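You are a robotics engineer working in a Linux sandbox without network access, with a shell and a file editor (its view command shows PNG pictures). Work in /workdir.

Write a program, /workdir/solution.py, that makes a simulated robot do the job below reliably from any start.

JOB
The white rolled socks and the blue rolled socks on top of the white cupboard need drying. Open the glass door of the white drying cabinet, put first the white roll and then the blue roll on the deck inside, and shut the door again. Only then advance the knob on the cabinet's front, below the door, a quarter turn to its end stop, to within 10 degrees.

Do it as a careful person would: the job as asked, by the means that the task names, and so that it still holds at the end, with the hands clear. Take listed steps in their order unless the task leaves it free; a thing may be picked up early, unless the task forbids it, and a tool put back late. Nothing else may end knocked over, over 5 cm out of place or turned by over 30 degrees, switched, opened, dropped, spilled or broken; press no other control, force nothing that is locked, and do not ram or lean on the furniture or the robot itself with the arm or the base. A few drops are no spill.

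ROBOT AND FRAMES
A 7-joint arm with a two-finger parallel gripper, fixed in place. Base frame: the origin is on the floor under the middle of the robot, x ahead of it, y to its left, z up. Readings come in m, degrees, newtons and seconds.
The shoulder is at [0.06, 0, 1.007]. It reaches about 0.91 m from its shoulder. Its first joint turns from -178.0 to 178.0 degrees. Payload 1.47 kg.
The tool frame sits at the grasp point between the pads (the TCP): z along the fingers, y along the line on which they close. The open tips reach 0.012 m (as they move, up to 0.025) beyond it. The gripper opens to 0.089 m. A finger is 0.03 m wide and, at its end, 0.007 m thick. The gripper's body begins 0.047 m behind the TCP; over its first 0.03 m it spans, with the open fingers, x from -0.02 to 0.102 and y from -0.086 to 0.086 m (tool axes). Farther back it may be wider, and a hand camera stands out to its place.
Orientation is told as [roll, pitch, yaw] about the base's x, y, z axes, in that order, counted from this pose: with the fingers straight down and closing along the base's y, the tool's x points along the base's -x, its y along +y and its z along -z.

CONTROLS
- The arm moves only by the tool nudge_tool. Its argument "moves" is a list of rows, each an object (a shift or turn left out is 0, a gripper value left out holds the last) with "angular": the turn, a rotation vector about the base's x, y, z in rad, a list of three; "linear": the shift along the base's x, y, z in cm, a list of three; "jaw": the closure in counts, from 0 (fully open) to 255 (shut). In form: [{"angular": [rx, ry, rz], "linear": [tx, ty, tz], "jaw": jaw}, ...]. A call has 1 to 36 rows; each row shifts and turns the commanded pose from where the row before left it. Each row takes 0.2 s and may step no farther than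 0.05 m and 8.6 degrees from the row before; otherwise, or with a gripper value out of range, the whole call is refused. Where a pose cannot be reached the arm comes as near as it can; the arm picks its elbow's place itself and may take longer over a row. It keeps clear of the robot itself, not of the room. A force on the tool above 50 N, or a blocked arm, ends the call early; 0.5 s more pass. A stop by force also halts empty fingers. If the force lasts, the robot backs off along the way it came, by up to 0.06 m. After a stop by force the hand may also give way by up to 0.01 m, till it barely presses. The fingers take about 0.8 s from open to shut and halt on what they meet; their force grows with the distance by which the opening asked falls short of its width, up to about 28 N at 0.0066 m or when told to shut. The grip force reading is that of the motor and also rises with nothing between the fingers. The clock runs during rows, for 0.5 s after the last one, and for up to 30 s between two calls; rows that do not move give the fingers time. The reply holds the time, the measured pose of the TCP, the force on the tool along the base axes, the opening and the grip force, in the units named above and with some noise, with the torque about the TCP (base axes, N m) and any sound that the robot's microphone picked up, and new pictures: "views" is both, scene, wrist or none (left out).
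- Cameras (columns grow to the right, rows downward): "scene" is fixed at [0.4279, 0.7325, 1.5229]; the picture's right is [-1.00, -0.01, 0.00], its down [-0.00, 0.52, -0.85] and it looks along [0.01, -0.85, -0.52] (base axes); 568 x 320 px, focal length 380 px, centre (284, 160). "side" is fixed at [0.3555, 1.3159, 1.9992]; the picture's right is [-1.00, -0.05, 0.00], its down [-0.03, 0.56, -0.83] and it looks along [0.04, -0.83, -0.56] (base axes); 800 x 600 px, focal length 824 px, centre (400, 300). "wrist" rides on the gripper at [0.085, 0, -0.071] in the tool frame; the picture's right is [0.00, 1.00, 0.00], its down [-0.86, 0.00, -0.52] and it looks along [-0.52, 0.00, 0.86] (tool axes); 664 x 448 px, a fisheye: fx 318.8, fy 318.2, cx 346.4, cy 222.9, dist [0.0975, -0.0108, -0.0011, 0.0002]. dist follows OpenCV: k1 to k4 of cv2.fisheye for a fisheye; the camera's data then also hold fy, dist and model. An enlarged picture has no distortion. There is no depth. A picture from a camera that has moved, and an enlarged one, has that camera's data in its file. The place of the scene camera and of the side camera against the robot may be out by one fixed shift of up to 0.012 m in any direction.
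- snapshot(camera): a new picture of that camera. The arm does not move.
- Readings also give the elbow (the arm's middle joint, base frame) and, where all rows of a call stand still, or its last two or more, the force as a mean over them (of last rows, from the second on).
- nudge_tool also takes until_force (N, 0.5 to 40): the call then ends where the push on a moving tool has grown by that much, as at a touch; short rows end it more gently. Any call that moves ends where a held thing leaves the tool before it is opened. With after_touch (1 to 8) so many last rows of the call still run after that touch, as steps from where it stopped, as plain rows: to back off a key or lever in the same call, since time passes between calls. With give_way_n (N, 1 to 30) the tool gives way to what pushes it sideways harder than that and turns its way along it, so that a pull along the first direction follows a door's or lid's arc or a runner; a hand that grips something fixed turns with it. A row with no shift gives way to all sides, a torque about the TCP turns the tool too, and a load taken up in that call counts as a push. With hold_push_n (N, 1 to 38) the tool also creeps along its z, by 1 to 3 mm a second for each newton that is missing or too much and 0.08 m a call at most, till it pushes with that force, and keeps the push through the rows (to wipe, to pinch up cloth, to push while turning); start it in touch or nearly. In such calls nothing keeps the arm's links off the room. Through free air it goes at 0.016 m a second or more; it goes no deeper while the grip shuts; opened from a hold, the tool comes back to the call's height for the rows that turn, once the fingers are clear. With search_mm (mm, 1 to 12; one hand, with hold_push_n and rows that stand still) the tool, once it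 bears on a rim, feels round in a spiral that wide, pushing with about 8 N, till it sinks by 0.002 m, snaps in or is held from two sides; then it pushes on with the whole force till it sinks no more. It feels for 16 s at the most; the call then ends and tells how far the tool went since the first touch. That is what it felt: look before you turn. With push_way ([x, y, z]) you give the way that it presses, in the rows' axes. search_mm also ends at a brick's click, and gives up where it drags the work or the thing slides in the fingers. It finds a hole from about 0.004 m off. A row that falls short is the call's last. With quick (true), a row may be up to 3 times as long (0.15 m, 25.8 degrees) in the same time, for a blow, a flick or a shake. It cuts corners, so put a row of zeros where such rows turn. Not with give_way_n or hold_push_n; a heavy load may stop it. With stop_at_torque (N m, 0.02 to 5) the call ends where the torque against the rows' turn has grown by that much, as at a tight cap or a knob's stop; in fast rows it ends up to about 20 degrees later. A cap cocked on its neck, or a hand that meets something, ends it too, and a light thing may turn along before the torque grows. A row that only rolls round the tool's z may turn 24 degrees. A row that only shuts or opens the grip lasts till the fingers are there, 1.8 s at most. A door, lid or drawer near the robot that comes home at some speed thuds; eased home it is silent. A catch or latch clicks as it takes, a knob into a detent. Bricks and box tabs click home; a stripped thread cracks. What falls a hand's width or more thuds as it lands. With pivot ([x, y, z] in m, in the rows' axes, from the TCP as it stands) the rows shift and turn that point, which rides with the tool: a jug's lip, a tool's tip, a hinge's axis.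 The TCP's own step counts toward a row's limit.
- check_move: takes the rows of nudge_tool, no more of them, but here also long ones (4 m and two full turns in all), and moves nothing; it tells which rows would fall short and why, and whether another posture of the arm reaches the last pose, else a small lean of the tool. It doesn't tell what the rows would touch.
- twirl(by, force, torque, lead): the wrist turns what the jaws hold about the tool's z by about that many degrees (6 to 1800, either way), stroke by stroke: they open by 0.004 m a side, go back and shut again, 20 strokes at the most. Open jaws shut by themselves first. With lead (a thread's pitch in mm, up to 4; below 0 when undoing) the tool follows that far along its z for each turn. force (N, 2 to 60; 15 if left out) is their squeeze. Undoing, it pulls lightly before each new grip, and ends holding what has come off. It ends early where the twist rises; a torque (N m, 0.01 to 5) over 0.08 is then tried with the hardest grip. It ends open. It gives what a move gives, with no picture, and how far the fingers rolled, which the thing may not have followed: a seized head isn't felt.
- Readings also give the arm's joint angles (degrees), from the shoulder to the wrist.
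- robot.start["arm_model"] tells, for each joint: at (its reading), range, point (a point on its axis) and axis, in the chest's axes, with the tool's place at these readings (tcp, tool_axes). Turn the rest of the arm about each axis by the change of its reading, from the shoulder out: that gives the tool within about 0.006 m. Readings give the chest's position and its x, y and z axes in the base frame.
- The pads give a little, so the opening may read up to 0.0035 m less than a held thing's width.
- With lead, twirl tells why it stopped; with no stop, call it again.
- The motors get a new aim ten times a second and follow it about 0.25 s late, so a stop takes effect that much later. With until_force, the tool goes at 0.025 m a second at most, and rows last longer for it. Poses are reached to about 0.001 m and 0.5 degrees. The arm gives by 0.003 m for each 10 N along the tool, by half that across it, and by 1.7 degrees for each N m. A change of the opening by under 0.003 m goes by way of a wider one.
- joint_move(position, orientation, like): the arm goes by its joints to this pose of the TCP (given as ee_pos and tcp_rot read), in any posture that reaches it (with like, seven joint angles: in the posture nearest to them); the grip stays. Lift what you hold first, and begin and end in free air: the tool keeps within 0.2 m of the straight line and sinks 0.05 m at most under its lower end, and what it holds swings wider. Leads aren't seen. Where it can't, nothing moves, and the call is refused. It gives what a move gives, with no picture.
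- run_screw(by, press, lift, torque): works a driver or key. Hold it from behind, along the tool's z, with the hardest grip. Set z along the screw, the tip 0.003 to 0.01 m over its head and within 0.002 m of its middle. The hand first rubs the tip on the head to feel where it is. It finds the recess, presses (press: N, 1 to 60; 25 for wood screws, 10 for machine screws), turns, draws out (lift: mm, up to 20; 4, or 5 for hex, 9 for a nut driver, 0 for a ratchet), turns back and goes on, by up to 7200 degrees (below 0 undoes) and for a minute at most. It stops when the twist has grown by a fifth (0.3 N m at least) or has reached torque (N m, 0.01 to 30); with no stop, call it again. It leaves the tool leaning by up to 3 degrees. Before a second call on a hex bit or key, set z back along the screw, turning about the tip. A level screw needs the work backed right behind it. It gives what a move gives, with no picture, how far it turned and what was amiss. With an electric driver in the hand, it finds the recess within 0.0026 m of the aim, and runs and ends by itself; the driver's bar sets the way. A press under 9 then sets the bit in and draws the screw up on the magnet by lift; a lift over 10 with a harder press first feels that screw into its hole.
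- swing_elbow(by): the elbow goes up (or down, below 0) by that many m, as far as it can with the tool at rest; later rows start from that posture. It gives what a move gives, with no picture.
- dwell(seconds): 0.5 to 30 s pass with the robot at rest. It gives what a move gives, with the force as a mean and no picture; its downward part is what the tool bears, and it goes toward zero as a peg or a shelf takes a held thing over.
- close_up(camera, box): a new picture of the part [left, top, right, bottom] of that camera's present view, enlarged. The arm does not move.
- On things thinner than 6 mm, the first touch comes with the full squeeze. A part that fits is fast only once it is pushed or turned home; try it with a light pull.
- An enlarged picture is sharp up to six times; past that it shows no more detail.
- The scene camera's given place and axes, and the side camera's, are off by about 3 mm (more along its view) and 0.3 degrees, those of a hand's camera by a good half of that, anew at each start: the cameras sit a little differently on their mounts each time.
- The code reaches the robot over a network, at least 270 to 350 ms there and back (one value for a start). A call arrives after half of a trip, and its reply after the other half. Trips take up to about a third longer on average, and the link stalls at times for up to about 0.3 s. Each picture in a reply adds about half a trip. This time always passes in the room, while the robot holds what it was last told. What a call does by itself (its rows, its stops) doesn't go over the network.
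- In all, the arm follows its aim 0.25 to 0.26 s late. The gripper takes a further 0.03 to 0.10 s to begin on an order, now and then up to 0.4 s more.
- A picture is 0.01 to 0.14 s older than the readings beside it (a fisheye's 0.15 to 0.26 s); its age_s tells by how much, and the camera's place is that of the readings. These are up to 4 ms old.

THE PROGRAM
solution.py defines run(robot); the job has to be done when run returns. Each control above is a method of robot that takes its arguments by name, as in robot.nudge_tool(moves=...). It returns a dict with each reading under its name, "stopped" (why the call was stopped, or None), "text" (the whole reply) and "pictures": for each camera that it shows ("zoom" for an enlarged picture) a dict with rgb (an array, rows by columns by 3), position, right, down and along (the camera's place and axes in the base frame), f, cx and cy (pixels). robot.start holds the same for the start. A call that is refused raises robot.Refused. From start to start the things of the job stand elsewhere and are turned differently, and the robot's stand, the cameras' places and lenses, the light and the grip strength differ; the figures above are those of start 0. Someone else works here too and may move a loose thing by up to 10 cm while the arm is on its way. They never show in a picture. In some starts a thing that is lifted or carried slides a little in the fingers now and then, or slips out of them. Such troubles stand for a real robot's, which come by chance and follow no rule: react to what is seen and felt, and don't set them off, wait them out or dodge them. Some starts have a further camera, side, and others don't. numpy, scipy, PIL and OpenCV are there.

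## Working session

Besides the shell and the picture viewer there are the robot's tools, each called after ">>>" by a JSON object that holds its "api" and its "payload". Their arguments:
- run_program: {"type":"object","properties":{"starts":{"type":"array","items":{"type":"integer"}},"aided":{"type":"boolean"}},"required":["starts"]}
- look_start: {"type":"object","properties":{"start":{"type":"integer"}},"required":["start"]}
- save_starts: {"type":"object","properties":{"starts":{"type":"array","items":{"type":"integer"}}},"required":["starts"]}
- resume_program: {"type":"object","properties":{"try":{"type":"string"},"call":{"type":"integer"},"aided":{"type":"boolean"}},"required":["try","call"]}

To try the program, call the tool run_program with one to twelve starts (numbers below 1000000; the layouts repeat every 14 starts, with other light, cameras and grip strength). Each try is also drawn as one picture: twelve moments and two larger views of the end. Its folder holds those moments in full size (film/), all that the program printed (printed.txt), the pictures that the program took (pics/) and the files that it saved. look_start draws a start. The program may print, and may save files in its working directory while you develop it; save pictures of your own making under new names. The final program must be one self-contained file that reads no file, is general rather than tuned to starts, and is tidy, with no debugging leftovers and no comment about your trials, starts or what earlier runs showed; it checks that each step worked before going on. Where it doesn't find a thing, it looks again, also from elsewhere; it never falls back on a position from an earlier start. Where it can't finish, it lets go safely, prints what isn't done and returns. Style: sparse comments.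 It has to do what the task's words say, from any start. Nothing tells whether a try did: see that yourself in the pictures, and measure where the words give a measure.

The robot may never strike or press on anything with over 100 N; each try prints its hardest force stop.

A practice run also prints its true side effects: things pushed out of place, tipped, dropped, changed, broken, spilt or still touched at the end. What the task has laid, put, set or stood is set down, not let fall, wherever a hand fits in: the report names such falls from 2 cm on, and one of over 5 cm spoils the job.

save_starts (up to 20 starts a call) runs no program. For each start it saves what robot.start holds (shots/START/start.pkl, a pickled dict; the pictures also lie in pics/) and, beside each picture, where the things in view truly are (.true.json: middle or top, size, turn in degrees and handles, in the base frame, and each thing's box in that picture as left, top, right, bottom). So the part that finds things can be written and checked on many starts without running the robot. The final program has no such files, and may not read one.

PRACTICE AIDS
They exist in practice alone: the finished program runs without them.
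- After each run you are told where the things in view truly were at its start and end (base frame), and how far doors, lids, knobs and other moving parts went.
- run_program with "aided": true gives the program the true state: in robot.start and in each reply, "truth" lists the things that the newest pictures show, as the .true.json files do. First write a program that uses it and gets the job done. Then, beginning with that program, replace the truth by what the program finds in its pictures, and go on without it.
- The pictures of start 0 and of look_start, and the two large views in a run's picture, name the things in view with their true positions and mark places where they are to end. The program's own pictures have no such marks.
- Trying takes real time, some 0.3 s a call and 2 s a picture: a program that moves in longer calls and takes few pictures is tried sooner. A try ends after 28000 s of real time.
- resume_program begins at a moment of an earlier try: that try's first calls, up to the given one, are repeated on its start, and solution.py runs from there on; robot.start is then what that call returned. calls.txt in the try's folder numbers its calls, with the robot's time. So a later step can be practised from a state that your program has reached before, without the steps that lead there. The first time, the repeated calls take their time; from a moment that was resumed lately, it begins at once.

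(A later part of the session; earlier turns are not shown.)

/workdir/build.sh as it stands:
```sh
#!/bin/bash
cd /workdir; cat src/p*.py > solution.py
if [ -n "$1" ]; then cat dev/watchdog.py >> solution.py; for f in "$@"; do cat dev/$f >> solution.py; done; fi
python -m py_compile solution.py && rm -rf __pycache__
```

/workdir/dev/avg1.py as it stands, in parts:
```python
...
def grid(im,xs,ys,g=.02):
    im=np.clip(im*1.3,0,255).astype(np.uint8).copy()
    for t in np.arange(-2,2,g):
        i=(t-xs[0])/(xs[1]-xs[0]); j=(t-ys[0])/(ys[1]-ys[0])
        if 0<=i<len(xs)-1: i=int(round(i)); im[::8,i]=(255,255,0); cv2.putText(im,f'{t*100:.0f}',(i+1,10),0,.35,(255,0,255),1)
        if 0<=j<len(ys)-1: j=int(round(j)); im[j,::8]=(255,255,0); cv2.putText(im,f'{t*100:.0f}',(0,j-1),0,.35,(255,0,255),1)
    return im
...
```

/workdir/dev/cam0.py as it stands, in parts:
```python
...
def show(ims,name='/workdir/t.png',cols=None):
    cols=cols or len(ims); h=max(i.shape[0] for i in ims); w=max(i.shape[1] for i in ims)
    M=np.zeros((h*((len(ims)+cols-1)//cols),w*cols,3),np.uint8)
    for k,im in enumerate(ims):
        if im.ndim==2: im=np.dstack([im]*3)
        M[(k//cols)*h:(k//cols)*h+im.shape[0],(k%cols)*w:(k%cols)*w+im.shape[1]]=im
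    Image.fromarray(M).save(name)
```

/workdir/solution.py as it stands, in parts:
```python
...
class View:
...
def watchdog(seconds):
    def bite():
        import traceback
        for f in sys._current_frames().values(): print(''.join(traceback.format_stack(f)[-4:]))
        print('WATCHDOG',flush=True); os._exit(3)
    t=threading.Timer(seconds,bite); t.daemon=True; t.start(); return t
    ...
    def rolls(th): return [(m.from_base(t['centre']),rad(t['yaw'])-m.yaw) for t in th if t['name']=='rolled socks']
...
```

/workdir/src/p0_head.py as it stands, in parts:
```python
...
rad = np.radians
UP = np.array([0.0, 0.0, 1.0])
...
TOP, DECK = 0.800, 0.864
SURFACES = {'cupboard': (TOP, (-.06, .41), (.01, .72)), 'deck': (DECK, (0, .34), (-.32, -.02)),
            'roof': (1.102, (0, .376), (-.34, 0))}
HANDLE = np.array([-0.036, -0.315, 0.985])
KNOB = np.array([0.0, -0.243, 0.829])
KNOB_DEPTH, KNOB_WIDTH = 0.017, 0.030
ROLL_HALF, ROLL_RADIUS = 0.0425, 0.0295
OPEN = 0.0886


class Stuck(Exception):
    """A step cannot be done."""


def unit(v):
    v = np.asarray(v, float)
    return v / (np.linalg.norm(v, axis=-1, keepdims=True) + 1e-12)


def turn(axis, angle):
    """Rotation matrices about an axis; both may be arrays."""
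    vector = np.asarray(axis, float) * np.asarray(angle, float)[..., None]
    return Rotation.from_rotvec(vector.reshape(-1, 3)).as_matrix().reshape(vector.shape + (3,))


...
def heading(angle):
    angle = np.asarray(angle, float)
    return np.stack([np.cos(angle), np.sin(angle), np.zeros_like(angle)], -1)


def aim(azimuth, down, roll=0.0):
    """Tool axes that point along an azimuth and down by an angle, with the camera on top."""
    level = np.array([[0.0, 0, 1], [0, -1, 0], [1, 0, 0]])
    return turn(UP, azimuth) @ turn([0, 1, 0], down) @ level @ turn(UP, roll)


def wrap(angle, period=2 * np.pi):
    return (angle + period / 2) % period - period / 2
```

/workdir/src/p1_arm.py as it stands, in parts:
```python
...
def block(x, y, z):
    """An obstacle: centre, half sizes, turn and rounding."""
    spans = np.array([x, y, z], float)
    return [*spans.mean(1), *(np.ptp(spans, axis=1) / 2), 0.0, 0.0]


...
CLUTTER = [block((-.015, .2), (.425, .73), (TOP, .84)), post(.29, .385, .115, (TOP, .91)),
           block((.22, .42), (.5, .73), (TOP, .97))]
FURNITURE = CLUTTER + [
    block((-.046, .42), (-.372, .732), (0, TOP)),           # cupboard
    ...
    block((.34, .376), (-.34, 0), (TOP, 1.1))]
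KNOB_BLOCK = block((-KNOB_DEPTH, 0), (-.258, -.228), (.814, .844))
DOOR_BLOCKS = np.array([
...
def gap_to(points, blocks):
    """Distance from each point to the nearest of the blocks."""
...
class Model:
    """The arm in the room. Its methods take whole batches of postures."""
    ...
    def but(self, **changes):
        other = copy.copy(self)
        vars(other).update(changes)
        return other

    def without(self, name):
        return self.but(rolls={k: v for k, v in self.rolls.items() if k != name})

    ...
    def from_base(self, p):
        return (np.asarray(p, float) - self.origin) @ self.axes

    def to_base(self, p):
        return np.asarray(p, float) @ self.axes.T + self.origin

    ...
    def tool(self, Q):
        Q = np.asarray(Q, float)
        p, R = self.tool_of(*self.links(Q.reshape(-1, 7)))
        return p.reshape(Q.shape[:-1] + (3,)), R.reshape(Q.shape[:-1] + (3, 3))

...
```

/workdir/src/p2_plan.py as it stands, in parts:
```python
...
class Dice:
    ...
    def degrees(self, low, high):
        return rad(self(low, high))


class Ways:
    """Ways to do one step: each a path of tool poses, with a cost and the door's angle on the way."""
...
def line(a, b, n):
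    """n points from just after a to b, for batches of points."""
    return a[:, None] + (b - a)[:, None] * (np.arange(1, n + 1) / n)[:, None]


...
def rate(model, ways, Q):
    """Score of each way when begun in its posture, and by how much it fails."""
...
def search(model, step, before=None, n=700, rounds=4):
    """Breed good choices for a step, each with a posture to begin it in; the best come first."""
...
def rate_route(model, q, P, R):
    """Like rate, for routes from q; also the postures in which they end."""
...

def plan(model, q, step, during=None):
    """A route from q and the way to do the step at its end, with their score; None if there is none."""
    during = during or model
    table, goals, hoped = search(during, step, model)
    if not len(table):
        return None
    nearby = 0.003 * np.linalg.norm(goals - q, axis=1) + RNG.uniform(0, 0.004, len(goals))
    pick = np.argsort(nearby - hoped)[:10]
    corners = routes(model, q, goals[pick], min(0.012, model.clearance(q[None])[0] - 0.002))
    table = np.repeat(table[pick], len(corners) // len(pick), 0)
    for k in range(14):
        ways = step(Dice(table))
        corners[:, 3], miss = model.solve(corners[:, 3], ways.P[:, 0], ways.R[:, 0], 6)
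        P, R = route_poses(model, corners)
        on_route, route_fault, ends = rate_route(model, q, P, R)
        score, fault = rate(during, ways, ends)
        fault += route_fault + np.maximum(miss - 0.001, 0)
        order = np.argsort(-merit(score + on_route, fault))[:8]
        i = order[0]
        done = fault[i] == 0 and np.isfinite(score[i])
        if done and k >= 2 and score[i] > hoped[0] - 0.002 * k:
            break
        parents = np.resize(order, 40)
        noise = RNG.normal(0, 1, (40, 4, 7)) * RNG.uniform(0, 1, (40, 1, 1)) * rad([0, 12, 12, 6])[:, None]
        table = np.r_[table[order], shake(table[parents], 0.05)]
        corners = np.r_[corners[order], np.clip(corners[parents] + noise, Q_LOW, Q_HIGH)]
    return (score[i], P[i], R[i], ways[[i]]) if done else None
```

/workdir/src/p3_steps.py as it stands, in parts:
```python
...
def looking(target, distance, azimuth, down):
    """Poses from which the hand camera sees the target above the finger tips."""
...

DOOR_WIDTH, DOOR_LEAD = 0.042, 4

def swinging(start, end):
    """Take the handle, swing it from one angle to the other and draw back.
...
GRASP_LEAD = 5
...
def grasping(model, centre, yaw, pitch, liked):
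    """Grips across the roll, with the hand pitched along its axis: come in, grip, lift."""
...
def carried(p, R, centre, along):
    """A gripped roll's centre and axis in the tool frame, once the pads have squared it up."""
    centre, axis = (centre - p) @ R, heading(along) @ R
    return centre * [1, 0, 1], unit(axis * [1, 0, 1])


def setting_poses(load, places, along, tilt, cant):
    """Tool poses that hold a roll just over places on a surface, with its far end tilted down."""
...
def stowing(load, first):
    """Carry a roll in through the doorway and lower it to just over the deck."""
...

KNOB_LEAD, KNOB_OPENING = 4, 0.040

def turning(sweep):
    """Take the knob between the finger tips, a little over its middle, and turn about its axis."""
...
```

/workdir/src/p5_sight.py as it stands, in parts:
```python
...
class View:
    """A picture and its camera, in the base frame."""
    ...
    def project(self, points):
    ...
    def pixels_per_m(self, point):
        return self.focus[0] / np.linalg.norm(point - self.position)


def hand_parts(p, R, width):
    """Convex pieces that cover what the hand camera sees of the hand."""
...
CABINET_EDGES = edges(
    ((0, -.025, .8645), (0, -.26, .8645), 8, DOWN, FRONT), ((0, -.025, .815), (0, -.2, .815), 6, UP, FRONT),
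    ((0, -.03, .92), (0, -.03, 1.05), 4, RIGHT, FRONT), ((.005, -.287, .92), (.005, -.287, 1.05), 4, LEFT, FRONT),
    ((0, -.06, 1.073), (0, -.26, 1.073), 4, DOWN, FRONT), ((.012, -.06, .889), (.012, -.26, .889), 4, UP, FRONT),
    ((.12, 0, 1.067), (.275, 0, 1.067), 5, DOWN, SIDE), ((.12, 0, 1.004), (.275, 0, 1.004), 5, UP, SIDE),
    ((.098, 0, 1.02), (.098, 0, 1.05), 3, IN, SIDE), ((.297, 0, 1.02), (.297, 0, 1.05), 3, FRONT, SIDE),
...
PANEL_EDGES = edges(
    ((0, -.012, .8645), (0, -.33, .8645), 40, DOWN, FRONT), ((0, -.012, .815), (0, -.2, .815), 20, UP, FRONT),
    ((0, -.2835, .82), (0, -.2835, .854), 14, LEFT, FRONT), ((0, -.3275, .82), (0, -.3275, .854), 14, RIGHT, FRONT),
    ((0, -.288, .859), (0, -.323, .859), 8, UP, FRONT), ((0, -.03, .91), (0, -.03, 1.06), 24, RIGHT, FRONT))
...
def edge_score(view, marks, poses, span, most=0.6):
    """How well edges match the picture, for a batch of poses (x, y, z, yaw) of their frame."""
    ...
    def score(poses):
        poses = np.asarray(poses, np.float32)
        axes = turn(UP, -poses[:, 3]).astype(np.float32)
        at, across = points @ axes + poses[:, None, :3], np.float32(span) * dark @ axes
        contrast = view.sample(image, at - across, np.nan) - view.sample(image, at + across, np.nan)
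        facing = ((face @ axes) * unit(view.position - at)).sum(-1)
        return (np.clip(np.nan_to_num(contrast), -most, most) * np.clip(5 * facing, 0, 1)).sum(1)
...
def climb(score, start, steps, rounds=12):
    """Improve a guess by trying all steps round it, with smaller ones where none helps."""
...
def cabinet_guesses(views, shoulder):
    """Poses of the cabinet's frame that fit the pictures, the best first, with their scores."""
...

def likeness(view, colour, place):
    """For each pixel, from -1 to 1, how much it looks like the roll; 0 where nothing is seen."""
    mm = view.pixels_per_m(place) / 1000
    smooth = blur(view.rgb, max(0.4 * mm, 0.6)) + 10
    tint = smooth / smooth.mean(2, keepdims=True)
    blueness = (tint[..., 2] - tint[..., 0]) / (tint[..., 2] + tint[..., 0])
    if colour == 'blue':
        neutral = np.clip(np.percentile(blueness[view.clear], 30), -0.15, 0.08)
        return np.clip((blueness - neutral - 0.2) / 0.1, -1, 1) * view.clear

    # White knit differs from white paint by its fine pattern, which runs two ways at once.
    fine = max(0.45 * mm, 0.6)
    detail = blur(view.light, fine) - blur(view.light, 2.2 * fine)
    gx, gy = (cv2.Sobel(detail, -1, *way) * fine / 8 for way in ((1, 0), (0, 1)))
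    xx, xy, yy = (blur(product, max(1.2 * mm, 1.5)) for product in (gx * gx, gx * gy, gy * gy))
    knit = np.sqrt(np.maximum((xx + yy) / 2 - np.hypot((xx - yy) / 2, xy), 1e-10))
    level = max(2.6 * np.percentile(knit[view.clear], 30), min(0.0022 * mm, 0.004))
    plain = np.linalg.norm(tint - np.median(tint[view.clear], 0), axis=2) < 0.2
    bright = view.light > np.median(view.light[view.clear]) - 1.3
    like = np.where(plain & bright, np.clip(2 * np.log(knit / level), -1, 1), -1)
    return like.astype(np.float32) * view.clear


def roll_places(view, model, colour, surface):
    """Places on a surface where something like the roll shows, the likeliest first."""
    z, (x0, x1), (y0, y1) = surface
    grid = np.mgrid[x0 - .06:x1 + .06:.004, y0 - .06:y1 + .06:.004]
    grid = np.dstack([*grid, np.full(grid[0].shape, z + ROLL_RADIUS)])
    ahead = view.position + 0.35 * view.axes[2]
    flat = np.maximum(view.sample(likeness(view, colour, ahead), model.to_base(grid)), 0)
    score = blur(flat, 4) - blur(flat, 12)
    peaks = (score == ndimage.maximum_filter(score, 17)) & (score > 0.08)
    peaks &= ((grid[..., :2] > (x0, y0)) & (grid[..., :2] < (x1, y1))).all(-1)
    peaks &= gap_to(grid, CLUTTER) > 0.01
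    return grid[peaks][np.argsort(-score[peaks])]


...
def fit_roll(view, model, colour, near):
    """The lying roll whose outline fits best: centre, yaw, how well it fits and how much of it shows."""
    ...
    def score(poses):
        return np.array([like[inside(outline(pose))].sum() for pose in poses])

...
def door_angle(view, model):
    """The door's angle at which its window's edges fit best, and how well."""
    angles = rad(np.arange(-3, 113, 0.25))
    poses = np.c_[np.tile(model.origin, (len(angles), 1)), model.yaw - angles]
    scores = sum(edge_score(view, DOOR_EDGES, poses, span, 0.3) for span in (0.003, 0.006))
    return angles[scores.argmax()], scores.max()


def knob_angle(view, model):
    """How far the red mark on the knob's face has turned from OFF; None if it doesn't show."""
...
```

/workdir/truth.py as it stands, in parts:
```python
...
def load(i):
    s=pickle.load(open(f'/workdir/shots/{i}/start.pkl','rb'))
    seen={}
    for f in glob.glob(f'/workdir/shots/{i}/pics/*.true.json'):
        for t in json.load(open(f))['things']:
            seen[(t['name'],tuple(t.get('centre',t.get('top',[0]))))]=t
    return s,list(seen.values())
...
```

View /workdir/t.png

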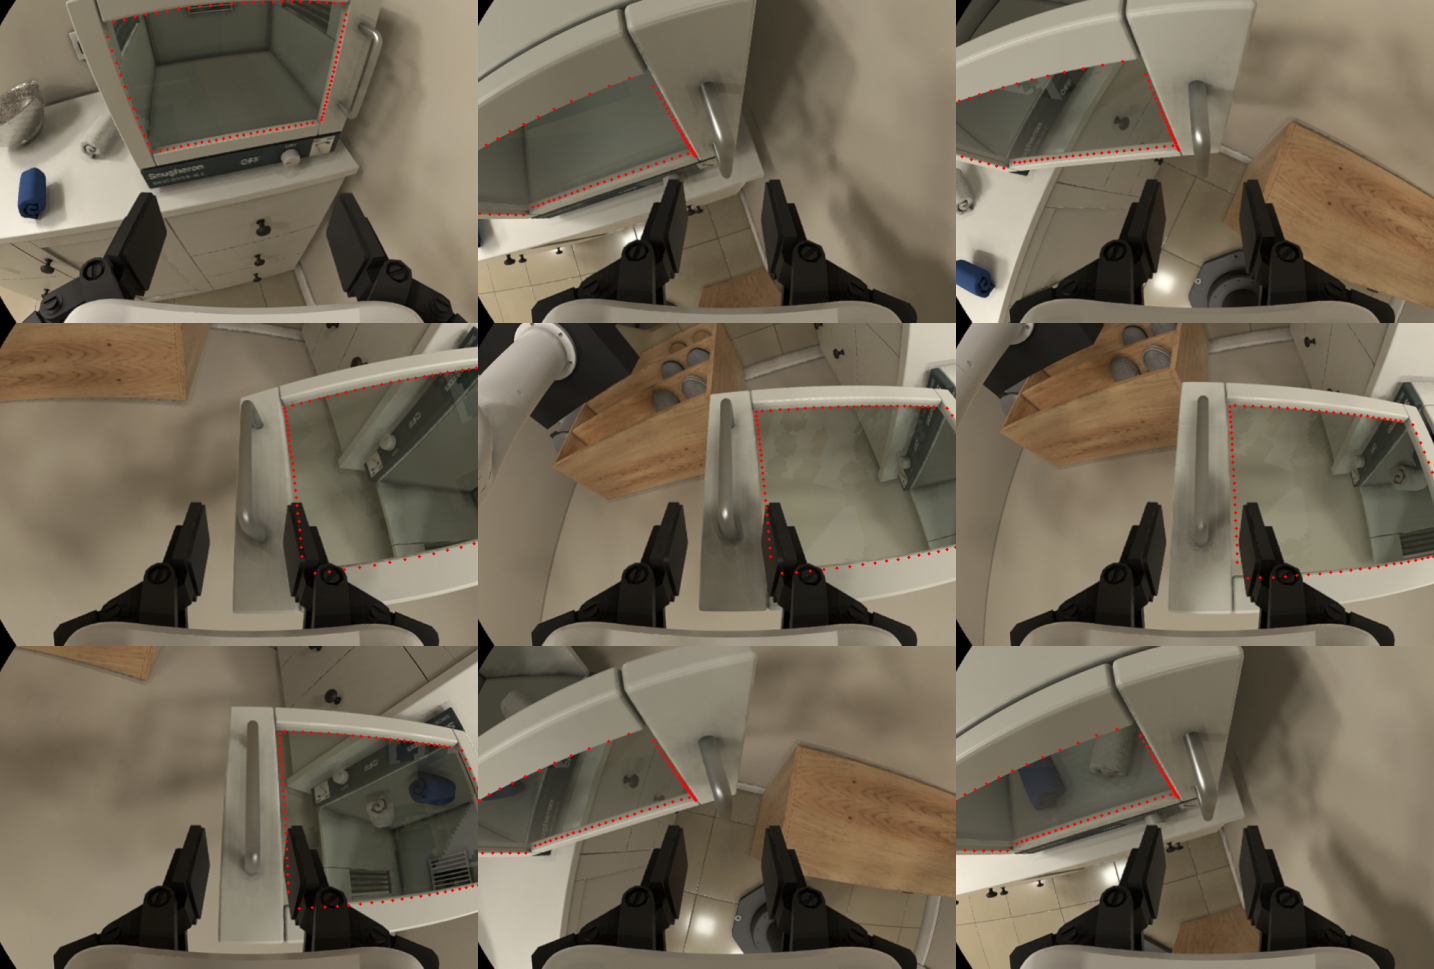

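```bash
cd /workdir && python - <<'EOF'
s=open('src/p0_head.py').read()
s=s.replace('''    """A step cannot be done."""
''','''    """A step cannot be done."""


class Slipped(Exception):
    """The roll has left the fingers."""
''')
s=s.replace("OPEN = 0.0886\n","DOOR_OPEN = rad(106)\nOPEN = 0.0886\n")
open('src/p0_head.py','w').write(s)

s=open('src/p2_plan.py').read()
s=s.replace('''def plan(model, q, step, during=None):
    """A route from q and the way to do the step at its end, with their score; None if there is none."""
    during = during or model
    table, goals, hoped = search(during, step, model)
    if not len(table):
        return None
''','''def plan(model, q, step, during, choices):
    """A route from q and the way to do the step at its end; None if none is found."""
    table, goals, hoped = choices
''')
s=s.replace("return (score[i], P[i], R[i], ways[[i]]) if done else None","return (P[i], R[i], ways[[i]]) if done else None")
open('src/p2_plan.py','w').write(s)

s=open('src/p3_steps.py').read()
s=s.replace('''DOOR_WIDTH, DOOR_LEAD =''','''def resting(model):
    """Poses high up and well inside the arm's reach."""
    def step(dice):
        around = dice.degrees(-60, 60)
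        p = model.shoulder + dice(.3, .55)[:, None] * heading(around) + dice(.18, .4)[:, None] * UP
        return Ways(p[:, None], aim(around + dice.degrees(-30, 30), dice.degrees(20, 90)), dice(0, .005))
    return step


DOOR_WIDTH, DOOR_LEAD =''')
s=s.replace('''KNOB_LEAD, KNOB_OPENING =''','''def parking(model, load):
    """Lower a roll to just over a free place on the cupboard, where it is easy to take again."""
    def step(dice):
        places = np.c_[dice(.025, .12), dice(.1, .36), np.full(dice.n, TOP)]
        along, tilt, cant = dice.degrees(-25, 25), dice.degrees(-15, 15), dice.degrees(-12, 12)
        p, R = setting_poses(load, places, along, tilt, cant)
        away = 0.05 * UP - dice(.02, .08)[:, None] * R[..., 2]
        cost = (0.15 * tilt ** 2 + 0.15 * cant ** 2 + 0.05 * along ** 2
                + 0.1 * np.linalg.norm(places[:, :2] - (.05, .23), axis=1))
        for other, _ in model.rolls.values():
            cost += 0.3 * np.maximum(0.13 - abs(places[:, 1] - other[1]), 0) * (other[2] < DECK)
        return Ways(line(p + 1.2 * away, p, 6), R, cost, centre=places + ROLL_RADIUS * UP, along=along)
    return step


KNOB_LEAD, KNOB_OPENING =''')
open('src/p3_steps.py','w').write(s)

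s=open('src/p5_sight.py').read()
s=s.replace('''    peaks &= gap_to(grid, CLUTTER) > 0.01
    return grid[peaks][np.argsort(-score[peaks])]
''','''    places = grid[peaks][np.argsort(-score[peaks])]
    sight_lines = line(places, model.from_base(view.position), 40)
    return places[(gap_to(places, CLUTTER) > 0.01) & (gap_to(sight_lines, CABINET) > 0).all(1)]
''')
open('src/p5_sight.py','w').write(s)

s=open('src/p1_arm.py').read()
i=s.index('FURNITURE = CLUTTER'); j=s.index('KNOB_BLOCK =')
s=s[:i]+'''CABINET = [block((0, .376), (-.34, 0), (TOP, DECK)), block((.018, .376), (-.34, 0), (1.08, 1.103)),
           block((.018, .376), (-.021, 0), (TOP, 1.1)), block((.018, .376), (-.34, -.319), (TOP, 1.1)),
           block((.34, .376), (-.34, 0), (TOP, 1.1))]
CUPBOARD = block((-.046, .42), (-.372, .732), (0, TOP))
BELOW_THE_ARM = block((-2, 2), (-2, 2), (0, .735))
WALLS = [block((-2, 2), (-1, -.396), (0, 3)), block((.425, 1), (-2, 2), (0, 3))]
FURNITURE = [*CLUTTER, *CABINET, CUPBOARD, BELOW_THE_ARM, *WALLS]
'''+s[j:]
open('src/p1_arm.py','w').write(s)
EOF
cat > src/p4_robot.py <<'EOF'


# ---------------------------------------------------------------- moving the real arm

class Arm:
    """The real arm, moved by poses in the cabinet's frame."""

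    def __init__(self, robot):
        self.robot = robot
        start = robot.start
        self.model = Model(np.add(start['chest position'], start['arm_model']['point'][0]))
        self.note(start)

    def note(self, reply):
        self.reply, self.q = reply, rad(reply['joint angles'])
        self.model.width = min(reply['gripper_width'], OPEN)
        if self.model.load is not None and self.model.width < 0.02:
            self.model.load = None
            raise Slipped
        return reply

    def pose(self):
        R = Rotation.from_euler('xyz', self.reply['tcp_rot'], degrees=True).as_matrix() * [-1, 1, -1]
        return self.model.from_base(self.reply['ee_pos']), self.model.axes.T @ R

    def force(self):
        return np.asarray(self.reply['force']) @ self.model.axes

    def rows(self, P, R, pace, start=None):
        """The rows through the poses, and for each the pose that it heads for."""
        rows, goals = [], []
        here, axes = start or self.pose()
        for k, (p, r) in enumerate(zip(P, R)):
            shift = self.model.axes @ (p - here)
            spin = self.model.axes @ Rotation.from_matrix(r @ axes.T).as_rotvec()
            n = int(max(np.linalg.norm(shift), np.linalg.norm(spin) / 4) / pace) + 1
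            rows += [{'linear': (100 * shift / n).tolist(), 'angular': (spin / n).tolist()}] * n
            goals += [k] * n
            here, axes = p, r
        return rows, goals

    def move(self, P, R, pace=0.02, start=None, **how):
        """Go through the poses; False if the arm was stopped on the way."""
        P = np.reshape(P, (-1, 3))
        rows, _ = self.rows(P, np.broadcast_to(R, P.shape + (3,)), pace, start)
        for i in range(0, len(rows), 36):
            if self.note(self.robot.nudge_tool(moves=rows[i:i + 36], **how))['stopped']:
                if self.model.load is not None:
                    self.note(self.robot.dwell(seconds=0.8))
                return False
        return True

    def shift(self, by, pace=0.02, **how):
        p, R = self.pose()
        return self.move(p + by, R, pace, **how)

    def guide(self, P, R, **how):
        """Lead a hinged thing along the poses, giving way to where it pushes the hand."""
        P = P.copy()
        for i in range(0, len(P) - 1, 3):
            push = np.linalg.norm(self.force())
            P[i + 1:] += 0.00015 * max(push - 4, 0) * unit(self.force())
            if push > 35 or not self.move(P[i + 1:i + 4], R[i + 1:i + 4], 0.012, (P[i], R[i]), **how):
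                return False
        return True

    def jaws(self, width):
        """Ask for an opening, and tell the one that comes about."""
        jaw = int(round(np.interp(width, [0, .0189, .0539, .072, OPEN], [255, 200, 100, 50, 0])))
        return self.note(self.robot.nudge_tool(moves=[{'jaw': jaw}]))['gripper_width']

    def follow(self, P, R):
        """Go along a route piece by piece for as long as the rest of it stays free."""
        while len(P):
            if rate_route(self.model, self.q, P[None], R[None])[1][0] > 0.002:
                return False
            _, goals = self.rows(P, R, 0.03)
            n = max(goals[36], 1) if len(goals) > 36 else len(P)
            if not self.move(P[:n], R[:n], 0.03):
                return False
            P, R = P[n:], R[n:]
        return True

    def can_do(self, way, during):
        return rate(during, way, self.q[None])[1][0] < 0.002

    def travel(self, step, during=None, tries=8):
        """Go to where the step can begin; the way to do it from there, or None."""
        during, no_way, no_route = during or self.model, 0, 0
        for _ in range(tries):
            choices = search(during, step, self.model)
            if not len(choices[0]):
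                no_way += 1
                if no_way == 3:
                    break
                continue
            found = plan(self.model, self.q, step, during, choices)
            if found is None:
                no_route += 1
                if no_route in (3, 6):
                    self.travel(resting(self.model), tries=2)
            elif self.follow(*found[:2]) and self.can_do(found[2], during):
                return found[2]
        return None
EOF
cat > src/p6_job.py <<'EOF'


# ---------------------------------------------------------------- the job

FRONT_LOOK = np.array([0, -.17, .93]), (.3, .42)
LOOKOUTS = [((.07, .2, .83), (.32, .42), (-40, 40), (50, 85)), ((.2, .15, .83), (.3, .5), (-60, 10), (35, 70)),
            ((.1, -.17, .89), (.22, .35), (-35, 20), (15, 40)), ((.08, .42, .83), (.3, .42), (-10, 70), (45, 85)),
            ((.03, .15, .83), (.25, .35), (-90, 0), (55, 88)), ((.18, -.17, 1.13), (.3, .5), (-60, 10), (25, 70))]
LOW_GRIP, STEEP_GRIP = ((18, 40), 24), ((18, 85), 45)
RELEASE_WIDTH = 0.078


class Job:
    def __init__(self, robot):
        self.robot, self.arm = robot, Arm(robot)
        self.model = self.arm.model

    # -------- looking

    def hand_view(self, picture):
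        p, R = self.arm.pose()
        return View(picture, hand_parts(self.model.to_base(p), self.model.axes @ R, self.model.width))

    def look(self):
        return self.hand_view(self.robot.snapshot(camera='wrist')['pictures']['wrist'])

    def look_closer(self, view, place, radius):
        place, size = self.model.to_base(place), np.array(view.light.shape[::-1])
        half = np.clip(radius * view.pixels_per_m(place), 38, size[1] / 2 - 4)
        middle = np.clip(view.project(place), half, size - half)
        box = [int(x) for x in (*(middle - half), *(middle + half))]
        return self.hand_view(self.robot.close_up(camera='wrist', box=box)['pictures']['zoom'])

    def glances(self):
        """Growing sets of views of the room: the hand rises and turns its camera round."""
        views = [self.hand_view(picture) if camera == 'wrist' else View(picture)
                 for camera, picture in self.robot.start['pictures'].items()]
        yield views
        self.arm.shift(0.08 * UP, until_force=8)
        for roll in rad([75, 0, -75, -140]) * np.copysign(1, self.arm.q[6]):
            goal = np.r_[self.arm.q[:6], roll]
            self.arm.move(*self.model.tool(line(self.arm.q[None], goal[None], 12)[0]), 0.03)
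            views.append(self.look())
            yield views

    def find_cabinet(self):
        for views in self.glances():
            (best, pose), *others = cabinet_guesses(views, self.model.shoulder_in_base)
            rival = max([0] + [value for value, other in others if np.linalg.norm(other - pose) > 0.1])
            if best > max(22, rival + 5):
                break
        for azimuth in (-45, 15), (-45, -20), (-10, 20), (-45, 15):
            self.model.place(pose[:3], pose[3])
            if best < 12 or self.arm.travel(looking(*FRONT_LOOK, azimuth, (15, 50))) is None:
                continue
            fine, fit = cabinet_pose(self.look(), pose)
            if fit > 32 and np.linalg.norm(fine - pose) < 0.12:
                self.model.place(fine[:3], fine[3])
                return
        raise Stuck('the drying cabinet is not to be seen')

    def see_roll(self, colour):
        """Look for a roll from where the hand is, and note its place; False if it doesn't show."""
        view = self.look()
        places = [p for surface in SURFACES.values() for p in roll_places(view, self.model, colour, surface)[:5]]
        places += [centre for name, (centre, _) in self.model.rolls.items() if name == colour]
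        fits = sorted((fit_roll(view, self.model, colour, p) for p in places), key=lambda f: -f[2] * min(f[3], 1))
        for near, _, fit, shown in fits[:3]:
            if fit * shown > 0.2:
                centre, yaw, fit, shown = fit_roll(self.look_closer(view, near, 0.09), self.model, colour, near)
                if fit > 0.72 and shown > 0.5:
                    self.model.rolls[colour] = centre, yaw
                    return True
        return False

    def find_roll(self, colour, from_here=True):
        if from_here and self.see_roll(colour):
            return
        for target, *angles in LOOKOUTS:
            if self.arm.travel(looking(np.array(target), *angles)) is not None and self.see_roll(colour):
                return
        raise Stuck(f'the {colour} roll is not to be seen')

    def see_door(self):
        """Note the door's angle if the picture shows another than was thought; False then."""
        angle, fit = door_angle(self.look(), self.model)
        if fit < 16 or abs(max(angle, 0) - self.model.door) < rad(2):
            return True
        self.model.door = max(angle, 0)
        return False

    def see_knob(self):
        return knob_angle(self.look_closer(self.look(), KNOB - [KNOB_DEPTH, 0, 0], 0.035), self.model)

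    # -------- the door

    def swing_door(self, goal):
        arm, model = self.arm, self.model
        for _ in range(8):
            arm.jaws(DOOR_WIDTH)
            end = max(goal, rad(1)) if abs(goal - model.door) < rad(66) else rad(60)
            way = arm.travel(swinging(model.door, end)) or arm.travel(swinging(model.door, (model.door + end) / 2))
            if way is None:
                raise Stuck('there is no free way to the door\'s handle')
            if not self.see_door():
                continue
            P, R, shut = way.P[0], way.R[0], False
            if arm.move(P[:DOOR_LEAD + 1], R[:DOOR_LEAD + 1], until_force=8) and 0.005 < arm.jaws(0) < 0.018:
                arm.guide(P[DOOR_LEAD:-DOOR_LEAD], R[DOOR_LEAD:-DOOR_LEAD])
                if goal == 0 and self.handle_angle() < rad(3):
                    shut = not arm.shift([0.018, 0, 0], 0.001, until_force=5) and self.handle_angle() < rad(1.5)
                model.door = 0.0 if shut else max(self.handle_angle(), 0)
            arm.jaws(DOOR_WIDTH)
            arm.shift(-0.06 * arm.pose()[1][:, 2])
            if self.see_door() and (abs(model.door - goal) < rad(4) if goal else shut):
                return
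        raise Stuck('the door does not follow the hand')

    def handle_angle(self):
        p, R = self.arm.pose()
        bar = p + 0.007 * R[:, 2]
        return wrap(np.arctan2(HANDLE[1], HANDLE[0]) - np.arctan2(bar[1], bar[0]))

    # -------- the rolls

    def pick(self, colour, grip):
        """Take a roll up; False if the arm has no such grip on it where it lies."""
        arm, model = self.arm, self.model
        for _ in range(6):
            arm.jaws(OPEN)
            centre, yaw = model.rolls[colour]
            way = arm.travel(grasping(model, centre, yaw, *grip), model.without(colour))
            if way is None:
                return False
            if not self.see_roll(colour):
                self.find_roll(colour, from_here=False)
                continue

            seen, seen_yaw = model.rolls[colour]
            turned = wrap(seen_yaw - yaw, np.pi)
            P, R = seen + (way.P[0] - centre) @ turn(UP, turned).T, turn(UP, turned) @ way.R[0, 0]
            if (np.linalg.norm(seen - centre) > 0.012 or abs(turned) > rad(8)
                    or not arm.can_do(Ways(P[None], R[None], way.cost), model.without(colour))):
                continue
            if arm.move(P[:GRASP_LEAD + 1], R, until_force=4) and self.between_fingers(colour):
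                if 0.035 < arm.jaws(0) < 0.066:
                    model.load = carried(*arm.pose(), seen, way.facts['along'][0] + turned)
                    del model.rolls[colour]
                    arm.move(P[GRASP_LEAD + 1:], R)
                    return True
                arm.jaws(OPEN)
            arm.move(P[0], R)
            self.find_roll(colour)
        raise Stuck(f'the {colour} roll escapes the fingers')

    def between_fingers(self, colour):
        centre, _ = self.model.rolls[colour]
        seen, _, fit, _ = fit_roll(self.look(), self.model, colour, centre)
        return fit > 0.4 and np.linalg.norm(seen - centre) < 0.012

    def set_down(self, colour, setting):
        """Carry the held roll to a place and lower it till it bears; False if it is still held."""
        arm, model = self.arm, self.model
        for _ in range(4):
            way = arm.travel(setting(model.load), model.but(width=RELEASE_WIDTH))
            if way is None:
                return False
            P, R = way.P[0], way.R[0, 0]
            if arm.move(P, R, until_force=5) and not arm.shift(-0.03 * UP, 0.003, until_force=3):
                model.load = None
                arm.jaws(RELEASE_WIDTH)
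                arm.move(P[-2::-1], R)
                model.rolls[colour] = way.facts['centre'][0], way.facts['along'][0]
                return True

            # It touched too soon or not at all, so it hangs otherwise than was thought.
            p, _ = arm.pose()
            nearest = np.linalg.norm(P - p, axis=1).argmin()
            arm.move(P[nearest::-1] + 0.003 * UP, R)
            model.load = model.load[0] + (0.015 if p[2] < P[-1, 2] - 0.025 else -0.012) * R[2], model.load[1]
        return False

    def park(self, colour):
        if not self.set_down(colour, lambda load: parking(self.model, load)):
            raise Stuck(f'there is no free place for the {colour} roll')

    def bring_nearer(self, colour):
        if not self.pick(colour, STEEP_GRIP):
            raise Stuck(f'the {colour} roll is out of reach')
        self.park(colour)

    def on_deck(self, colour):
        centre, yaw = self.model.rolls[colour]
        front = centre[0] - ROLL_HALF * abs(np.cos(yaw)) - ROLL_RADIUS * abs(np.sin(yaw))
        return abs(centre[2] - DECK - ROLL_RADIUS) < 0.02 and front > 0.027

    def prepare(self):
        """Find the rolls, and move those that the open door would bar the way to."""
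        self.find_roll('white', from_here=False)
        self.find_roll('blue')

    def stow(self, colour):
        for _ in range(8):
            try:
                if not self.pick(colour, LOW_GRIP):
                    self.bring_nearer(colour)
                elif not self.set_down(colour, lambda load: stowing(load, colour == 'white')):
                    self.park(colour)
            except Slipped:
                self.arm.jaws(OPEN)
            self.find_roll(colour)
            if self.on_deck(colour):
                return
        raise Stuck(f'the {colour} roll does not get onto the deck')

    # -------- the knob

    def turn_knob(self):
        arm, angle = self.arm, 0.0
        for _ in range(5):
            arm.jaws(KNOB_OPENING)
            way = arm.travel(turning(rad(96) - angle), self.model.but(knob_in_the_way=False))
            if way is None:
                raise Stuck('there is no free way to the knob')
            P, R = way.P[0], way.R[0]
            if arm.move(P[:KNOB_LEAD + 1], R[:KNOB_LEAD + 1], 0.003, until_force=6) and 0.024 < arm.jaws(0) < 0.034:
                arm.guide(P[KNOB_LEAD:-KNOB_LEAD], R[KNOB_LEAD:-KNOB_LEAD], stop_at_torque=0.5)
            arm.jaws(KNOB_OPENING)
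            arm.shift([-0.06, 0, 0.006])
            seen = self.see_knob()
            if seen is None and arm.travel(looking(KNOB, (.18, .26), (-30, 10), (15, 40))):
                seen = self.see_knob()
            if seen is None:
                raise Stuck('the mark on the knob is not to be seen')
            if seen > rad(85):
                return
            angle = max(seen, 0)
        raise Stuck('the knob does not follow the fingers')

    def withdraw(self):
        if self.model.load is not None:
            self.park('held')
        self.arm.travel(resting(self.model), tries=3)


def run(robot):
    warnings.simplefilter('ignore', RuntimeWarning)
    job = Job(robot)
    steps = [('find the cabinet', job.find_cabinet), ('find the rolls', job.prepare),
             ('open the door', lambda: job.swing_door(DOOR_OPEN)),
             ('put the white roll on the deck', lambda: job.stow('white')),
             ('put the blue roll on the deck', lambda: job.stow('blue')),
             ('shut the door', lambda: job.swing_door(0)), ('turn the knob', job.turn_knob)]
    for i, (_, step) in enumerate(steps):
        try:
            step()
        except (Stuck, robot.Refused) as reason:
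            print(f'Stopped: {reason}. Not done:', '; '.join(name for name, _ in steps[i:]) + '.')
            break
    else:
        print('Both rolls are on the deck, the door is shut and the knob is at its end stop.')
    try:
        job.withdraw()
    except (Stuck, Slipped, robot.Refused) as reason:
        print('The hand could not draw back:', reason)
EOF
python - <<'EOF'
s=open('/workdir/src/p5_sight.py').read()
s=s.replace('''def likeness(''','''def cabinet_pose(view, guess):
    """The pose of the cabinet's frame from a near view of its front, and how well it fits."""
    for marks, spans, most in (CABINET_EDGES, (.02, .01), 0.6), (PANEL_EDGES, (.005, .0025, .0012), 1.0):
        for span in spans:
            guess, fit = climb(edge_score(view, marks, None, span, most), guess, (span / 2, span / 2, 0, 2 * span), 20)
    return guess, fit


def likeness(''')
open('/workdir/src/p5_sight.py','w').write(s)
EOF
cat > dev/log.py <<'EOF'


import time,pickle,traceback
_run=run
def run(robot):
    wd=watchdog(2400); t0=time.time(); np.set_printoptions(precision=3,suppress=True,linewidth=200)
    logf=open('log.txt','w'); S={'truth':None,'depth':0,'job':None,'n':0}
    def log(*a): print('  '*S['depth']+' '.join(str(x) for x in a),file=logf,flush=True)
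    def short(x):
        if isinstance(x,Ways): return 'way'
        if isinstance(x,View): return 'view'
        if callable(x): return getattr(x,'__qualname__','f').split('.')[0]
        if isinstance(x,Model): return 'm'
        if isinstance(x,(tuple,list)): return '('+' '.join(short(y) for y in x)+')'
        if isinstance(x,(float,np.floating)): return f'{x:.3f}'
        if isinstance(x,np.ndarray) and x.size>7: return 'arr'
        return str(x)
    class Proxy:
        start=robot.start; Refused=robot.Refused
        def __getattr__(self,name):
            def call(**k):
                r=getattr(robot,name)(**k); S['n']+=1; j=S['job']
                if name=='snapshot' and 'truth' in r and j:
                    m=j.model; out=[]; p,R=j.arm.pose()
                    for t in r['truth']:
                        if t['name']=='rolled socks':
                            c=m.from_base(t['centre']); out.append(f"roll {c} {np.degrees(wrap(rad(t['yaw'])-m.yaw,np.pi)):.0f}"+(f" TOOL {(c-p)@R} {t.get('size')}" if m.load is not None and np.linalg.norm(c-p)<.08 else ''))
                        elif 'now' in t: out.append(f"{t['name'].split()[-1]} {t['now']}")
                    log('#',S['n'],'truth',' | '.join(out))
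                if name in('nudge_tool','dwell'):
                    F=np.linalg.norm(r['force']); snd=[l for l in r['text'].split('\n') if 'ound' in l or 'thud' in l]
                    if r['stopped'] or F>12 or snd: log('#',S['n'],'t',r['time'],'F',round(F,1),'w',r['gripper_width'],r['stopped'],snd)
                return r
            return call
    def trace(cls,name,enter=True):
        f=getattr(cls,name)
        def g(self,*a,**k):
            if cls is Job: S['job']=self
            if enter: log(name,*map(short,a),'@',S['n']); S['depth']+=1
            try: r=f(self,*a,**k)
            except Exception as e: log('!!',name,repr(e)); raise
            finally: S['depth']-=enter
            m=self.model; extra=''
            if name in('see_roll',) and r: extra=short(m.rolls[a[0]][0])+f' {np.degrees(m.rolls[a[0]][1]):.0f}'
            if name=='pick' and r: extra='load '+short(m.load); self.look()
            if name=='travel' and r is not None:
                extra='q '+str(np.degrees(self.q).round().astype(int))
                if m.load is not None: S['job'].look()
            if name=='guide': extra=f'F {self.force()}'
            if name=='find_cabinet' and 'truth' in robot.start:
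                d=[t for t in robot.start['truth'] if t['name']=='shoe dryer door']
                if d: extra='hinge err '+short(m.from_base([*d[0]['pivot'][:2],0]))+f' yaw {np.degrees(m.yaw):.2f}'
            if r is not None or extra or name=='travel': log('->',name,*([] if enter else map(short,a)),'=',short(r),extra)
            return r
        setattr(cls,name,g)
    for n in 'find_cabinet find_roll swing_door pick set_down park bring_nearer prepare stow turn_knob withdraw drag'.split():
        if hasattr(Job,n): trace(Job,n)
    for n in 'see_roll see_door see_knob between_fingers'.split():
        if hasattr(Job,n): trace(Job,n,False)
    for n in 'travel guide jaws'.split(): trace(Arm,n,False)
    G=globals()
    def ftrace(name,show):
        f=G[name]
        def g(*a,**k):
            r=f(*a,**k); s=show(a,r)
            if s: log('.',name,s)
            return r
        G[name]=g
    ftrace('door_angle',lambda a,r:f'{np.degrees(r[0]):.1f} {r[1]:.1f}')
    ftrace('cabinet_pose',lambda a,r:short(r))
    ftrace('cabinet_guesses',lambda a,r:short(r[:3]))
    ftrace('plan',lambda a,r:'NO ROUTE' if r is None else '')
    ftrace('search',lambda a,r:'NO WAY' if not len(r[0]) else '')
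    ftrace('fit_roll',lambda a,r:short(r) if a[0].fisheye is None or sys._getframe(2).f_code.co_name=='between_fingers' else '')
    f0=Arm.follow
    def follow(self,P,R):
        r=f0(self,P,R)
        if not r: log('. follow broke off')
        return r
    Arm.follow=follow
    try: _run(Proxy())
    except Exception: print(traceback.format_exc()[-900:])
    log('real',round(time.time()-t0),'robot',S['job'].arm.reply['time']); wd.cancel()
EOF
./build.sh log.py && wc -l solution.py
```

```text
1316 solution.py
```

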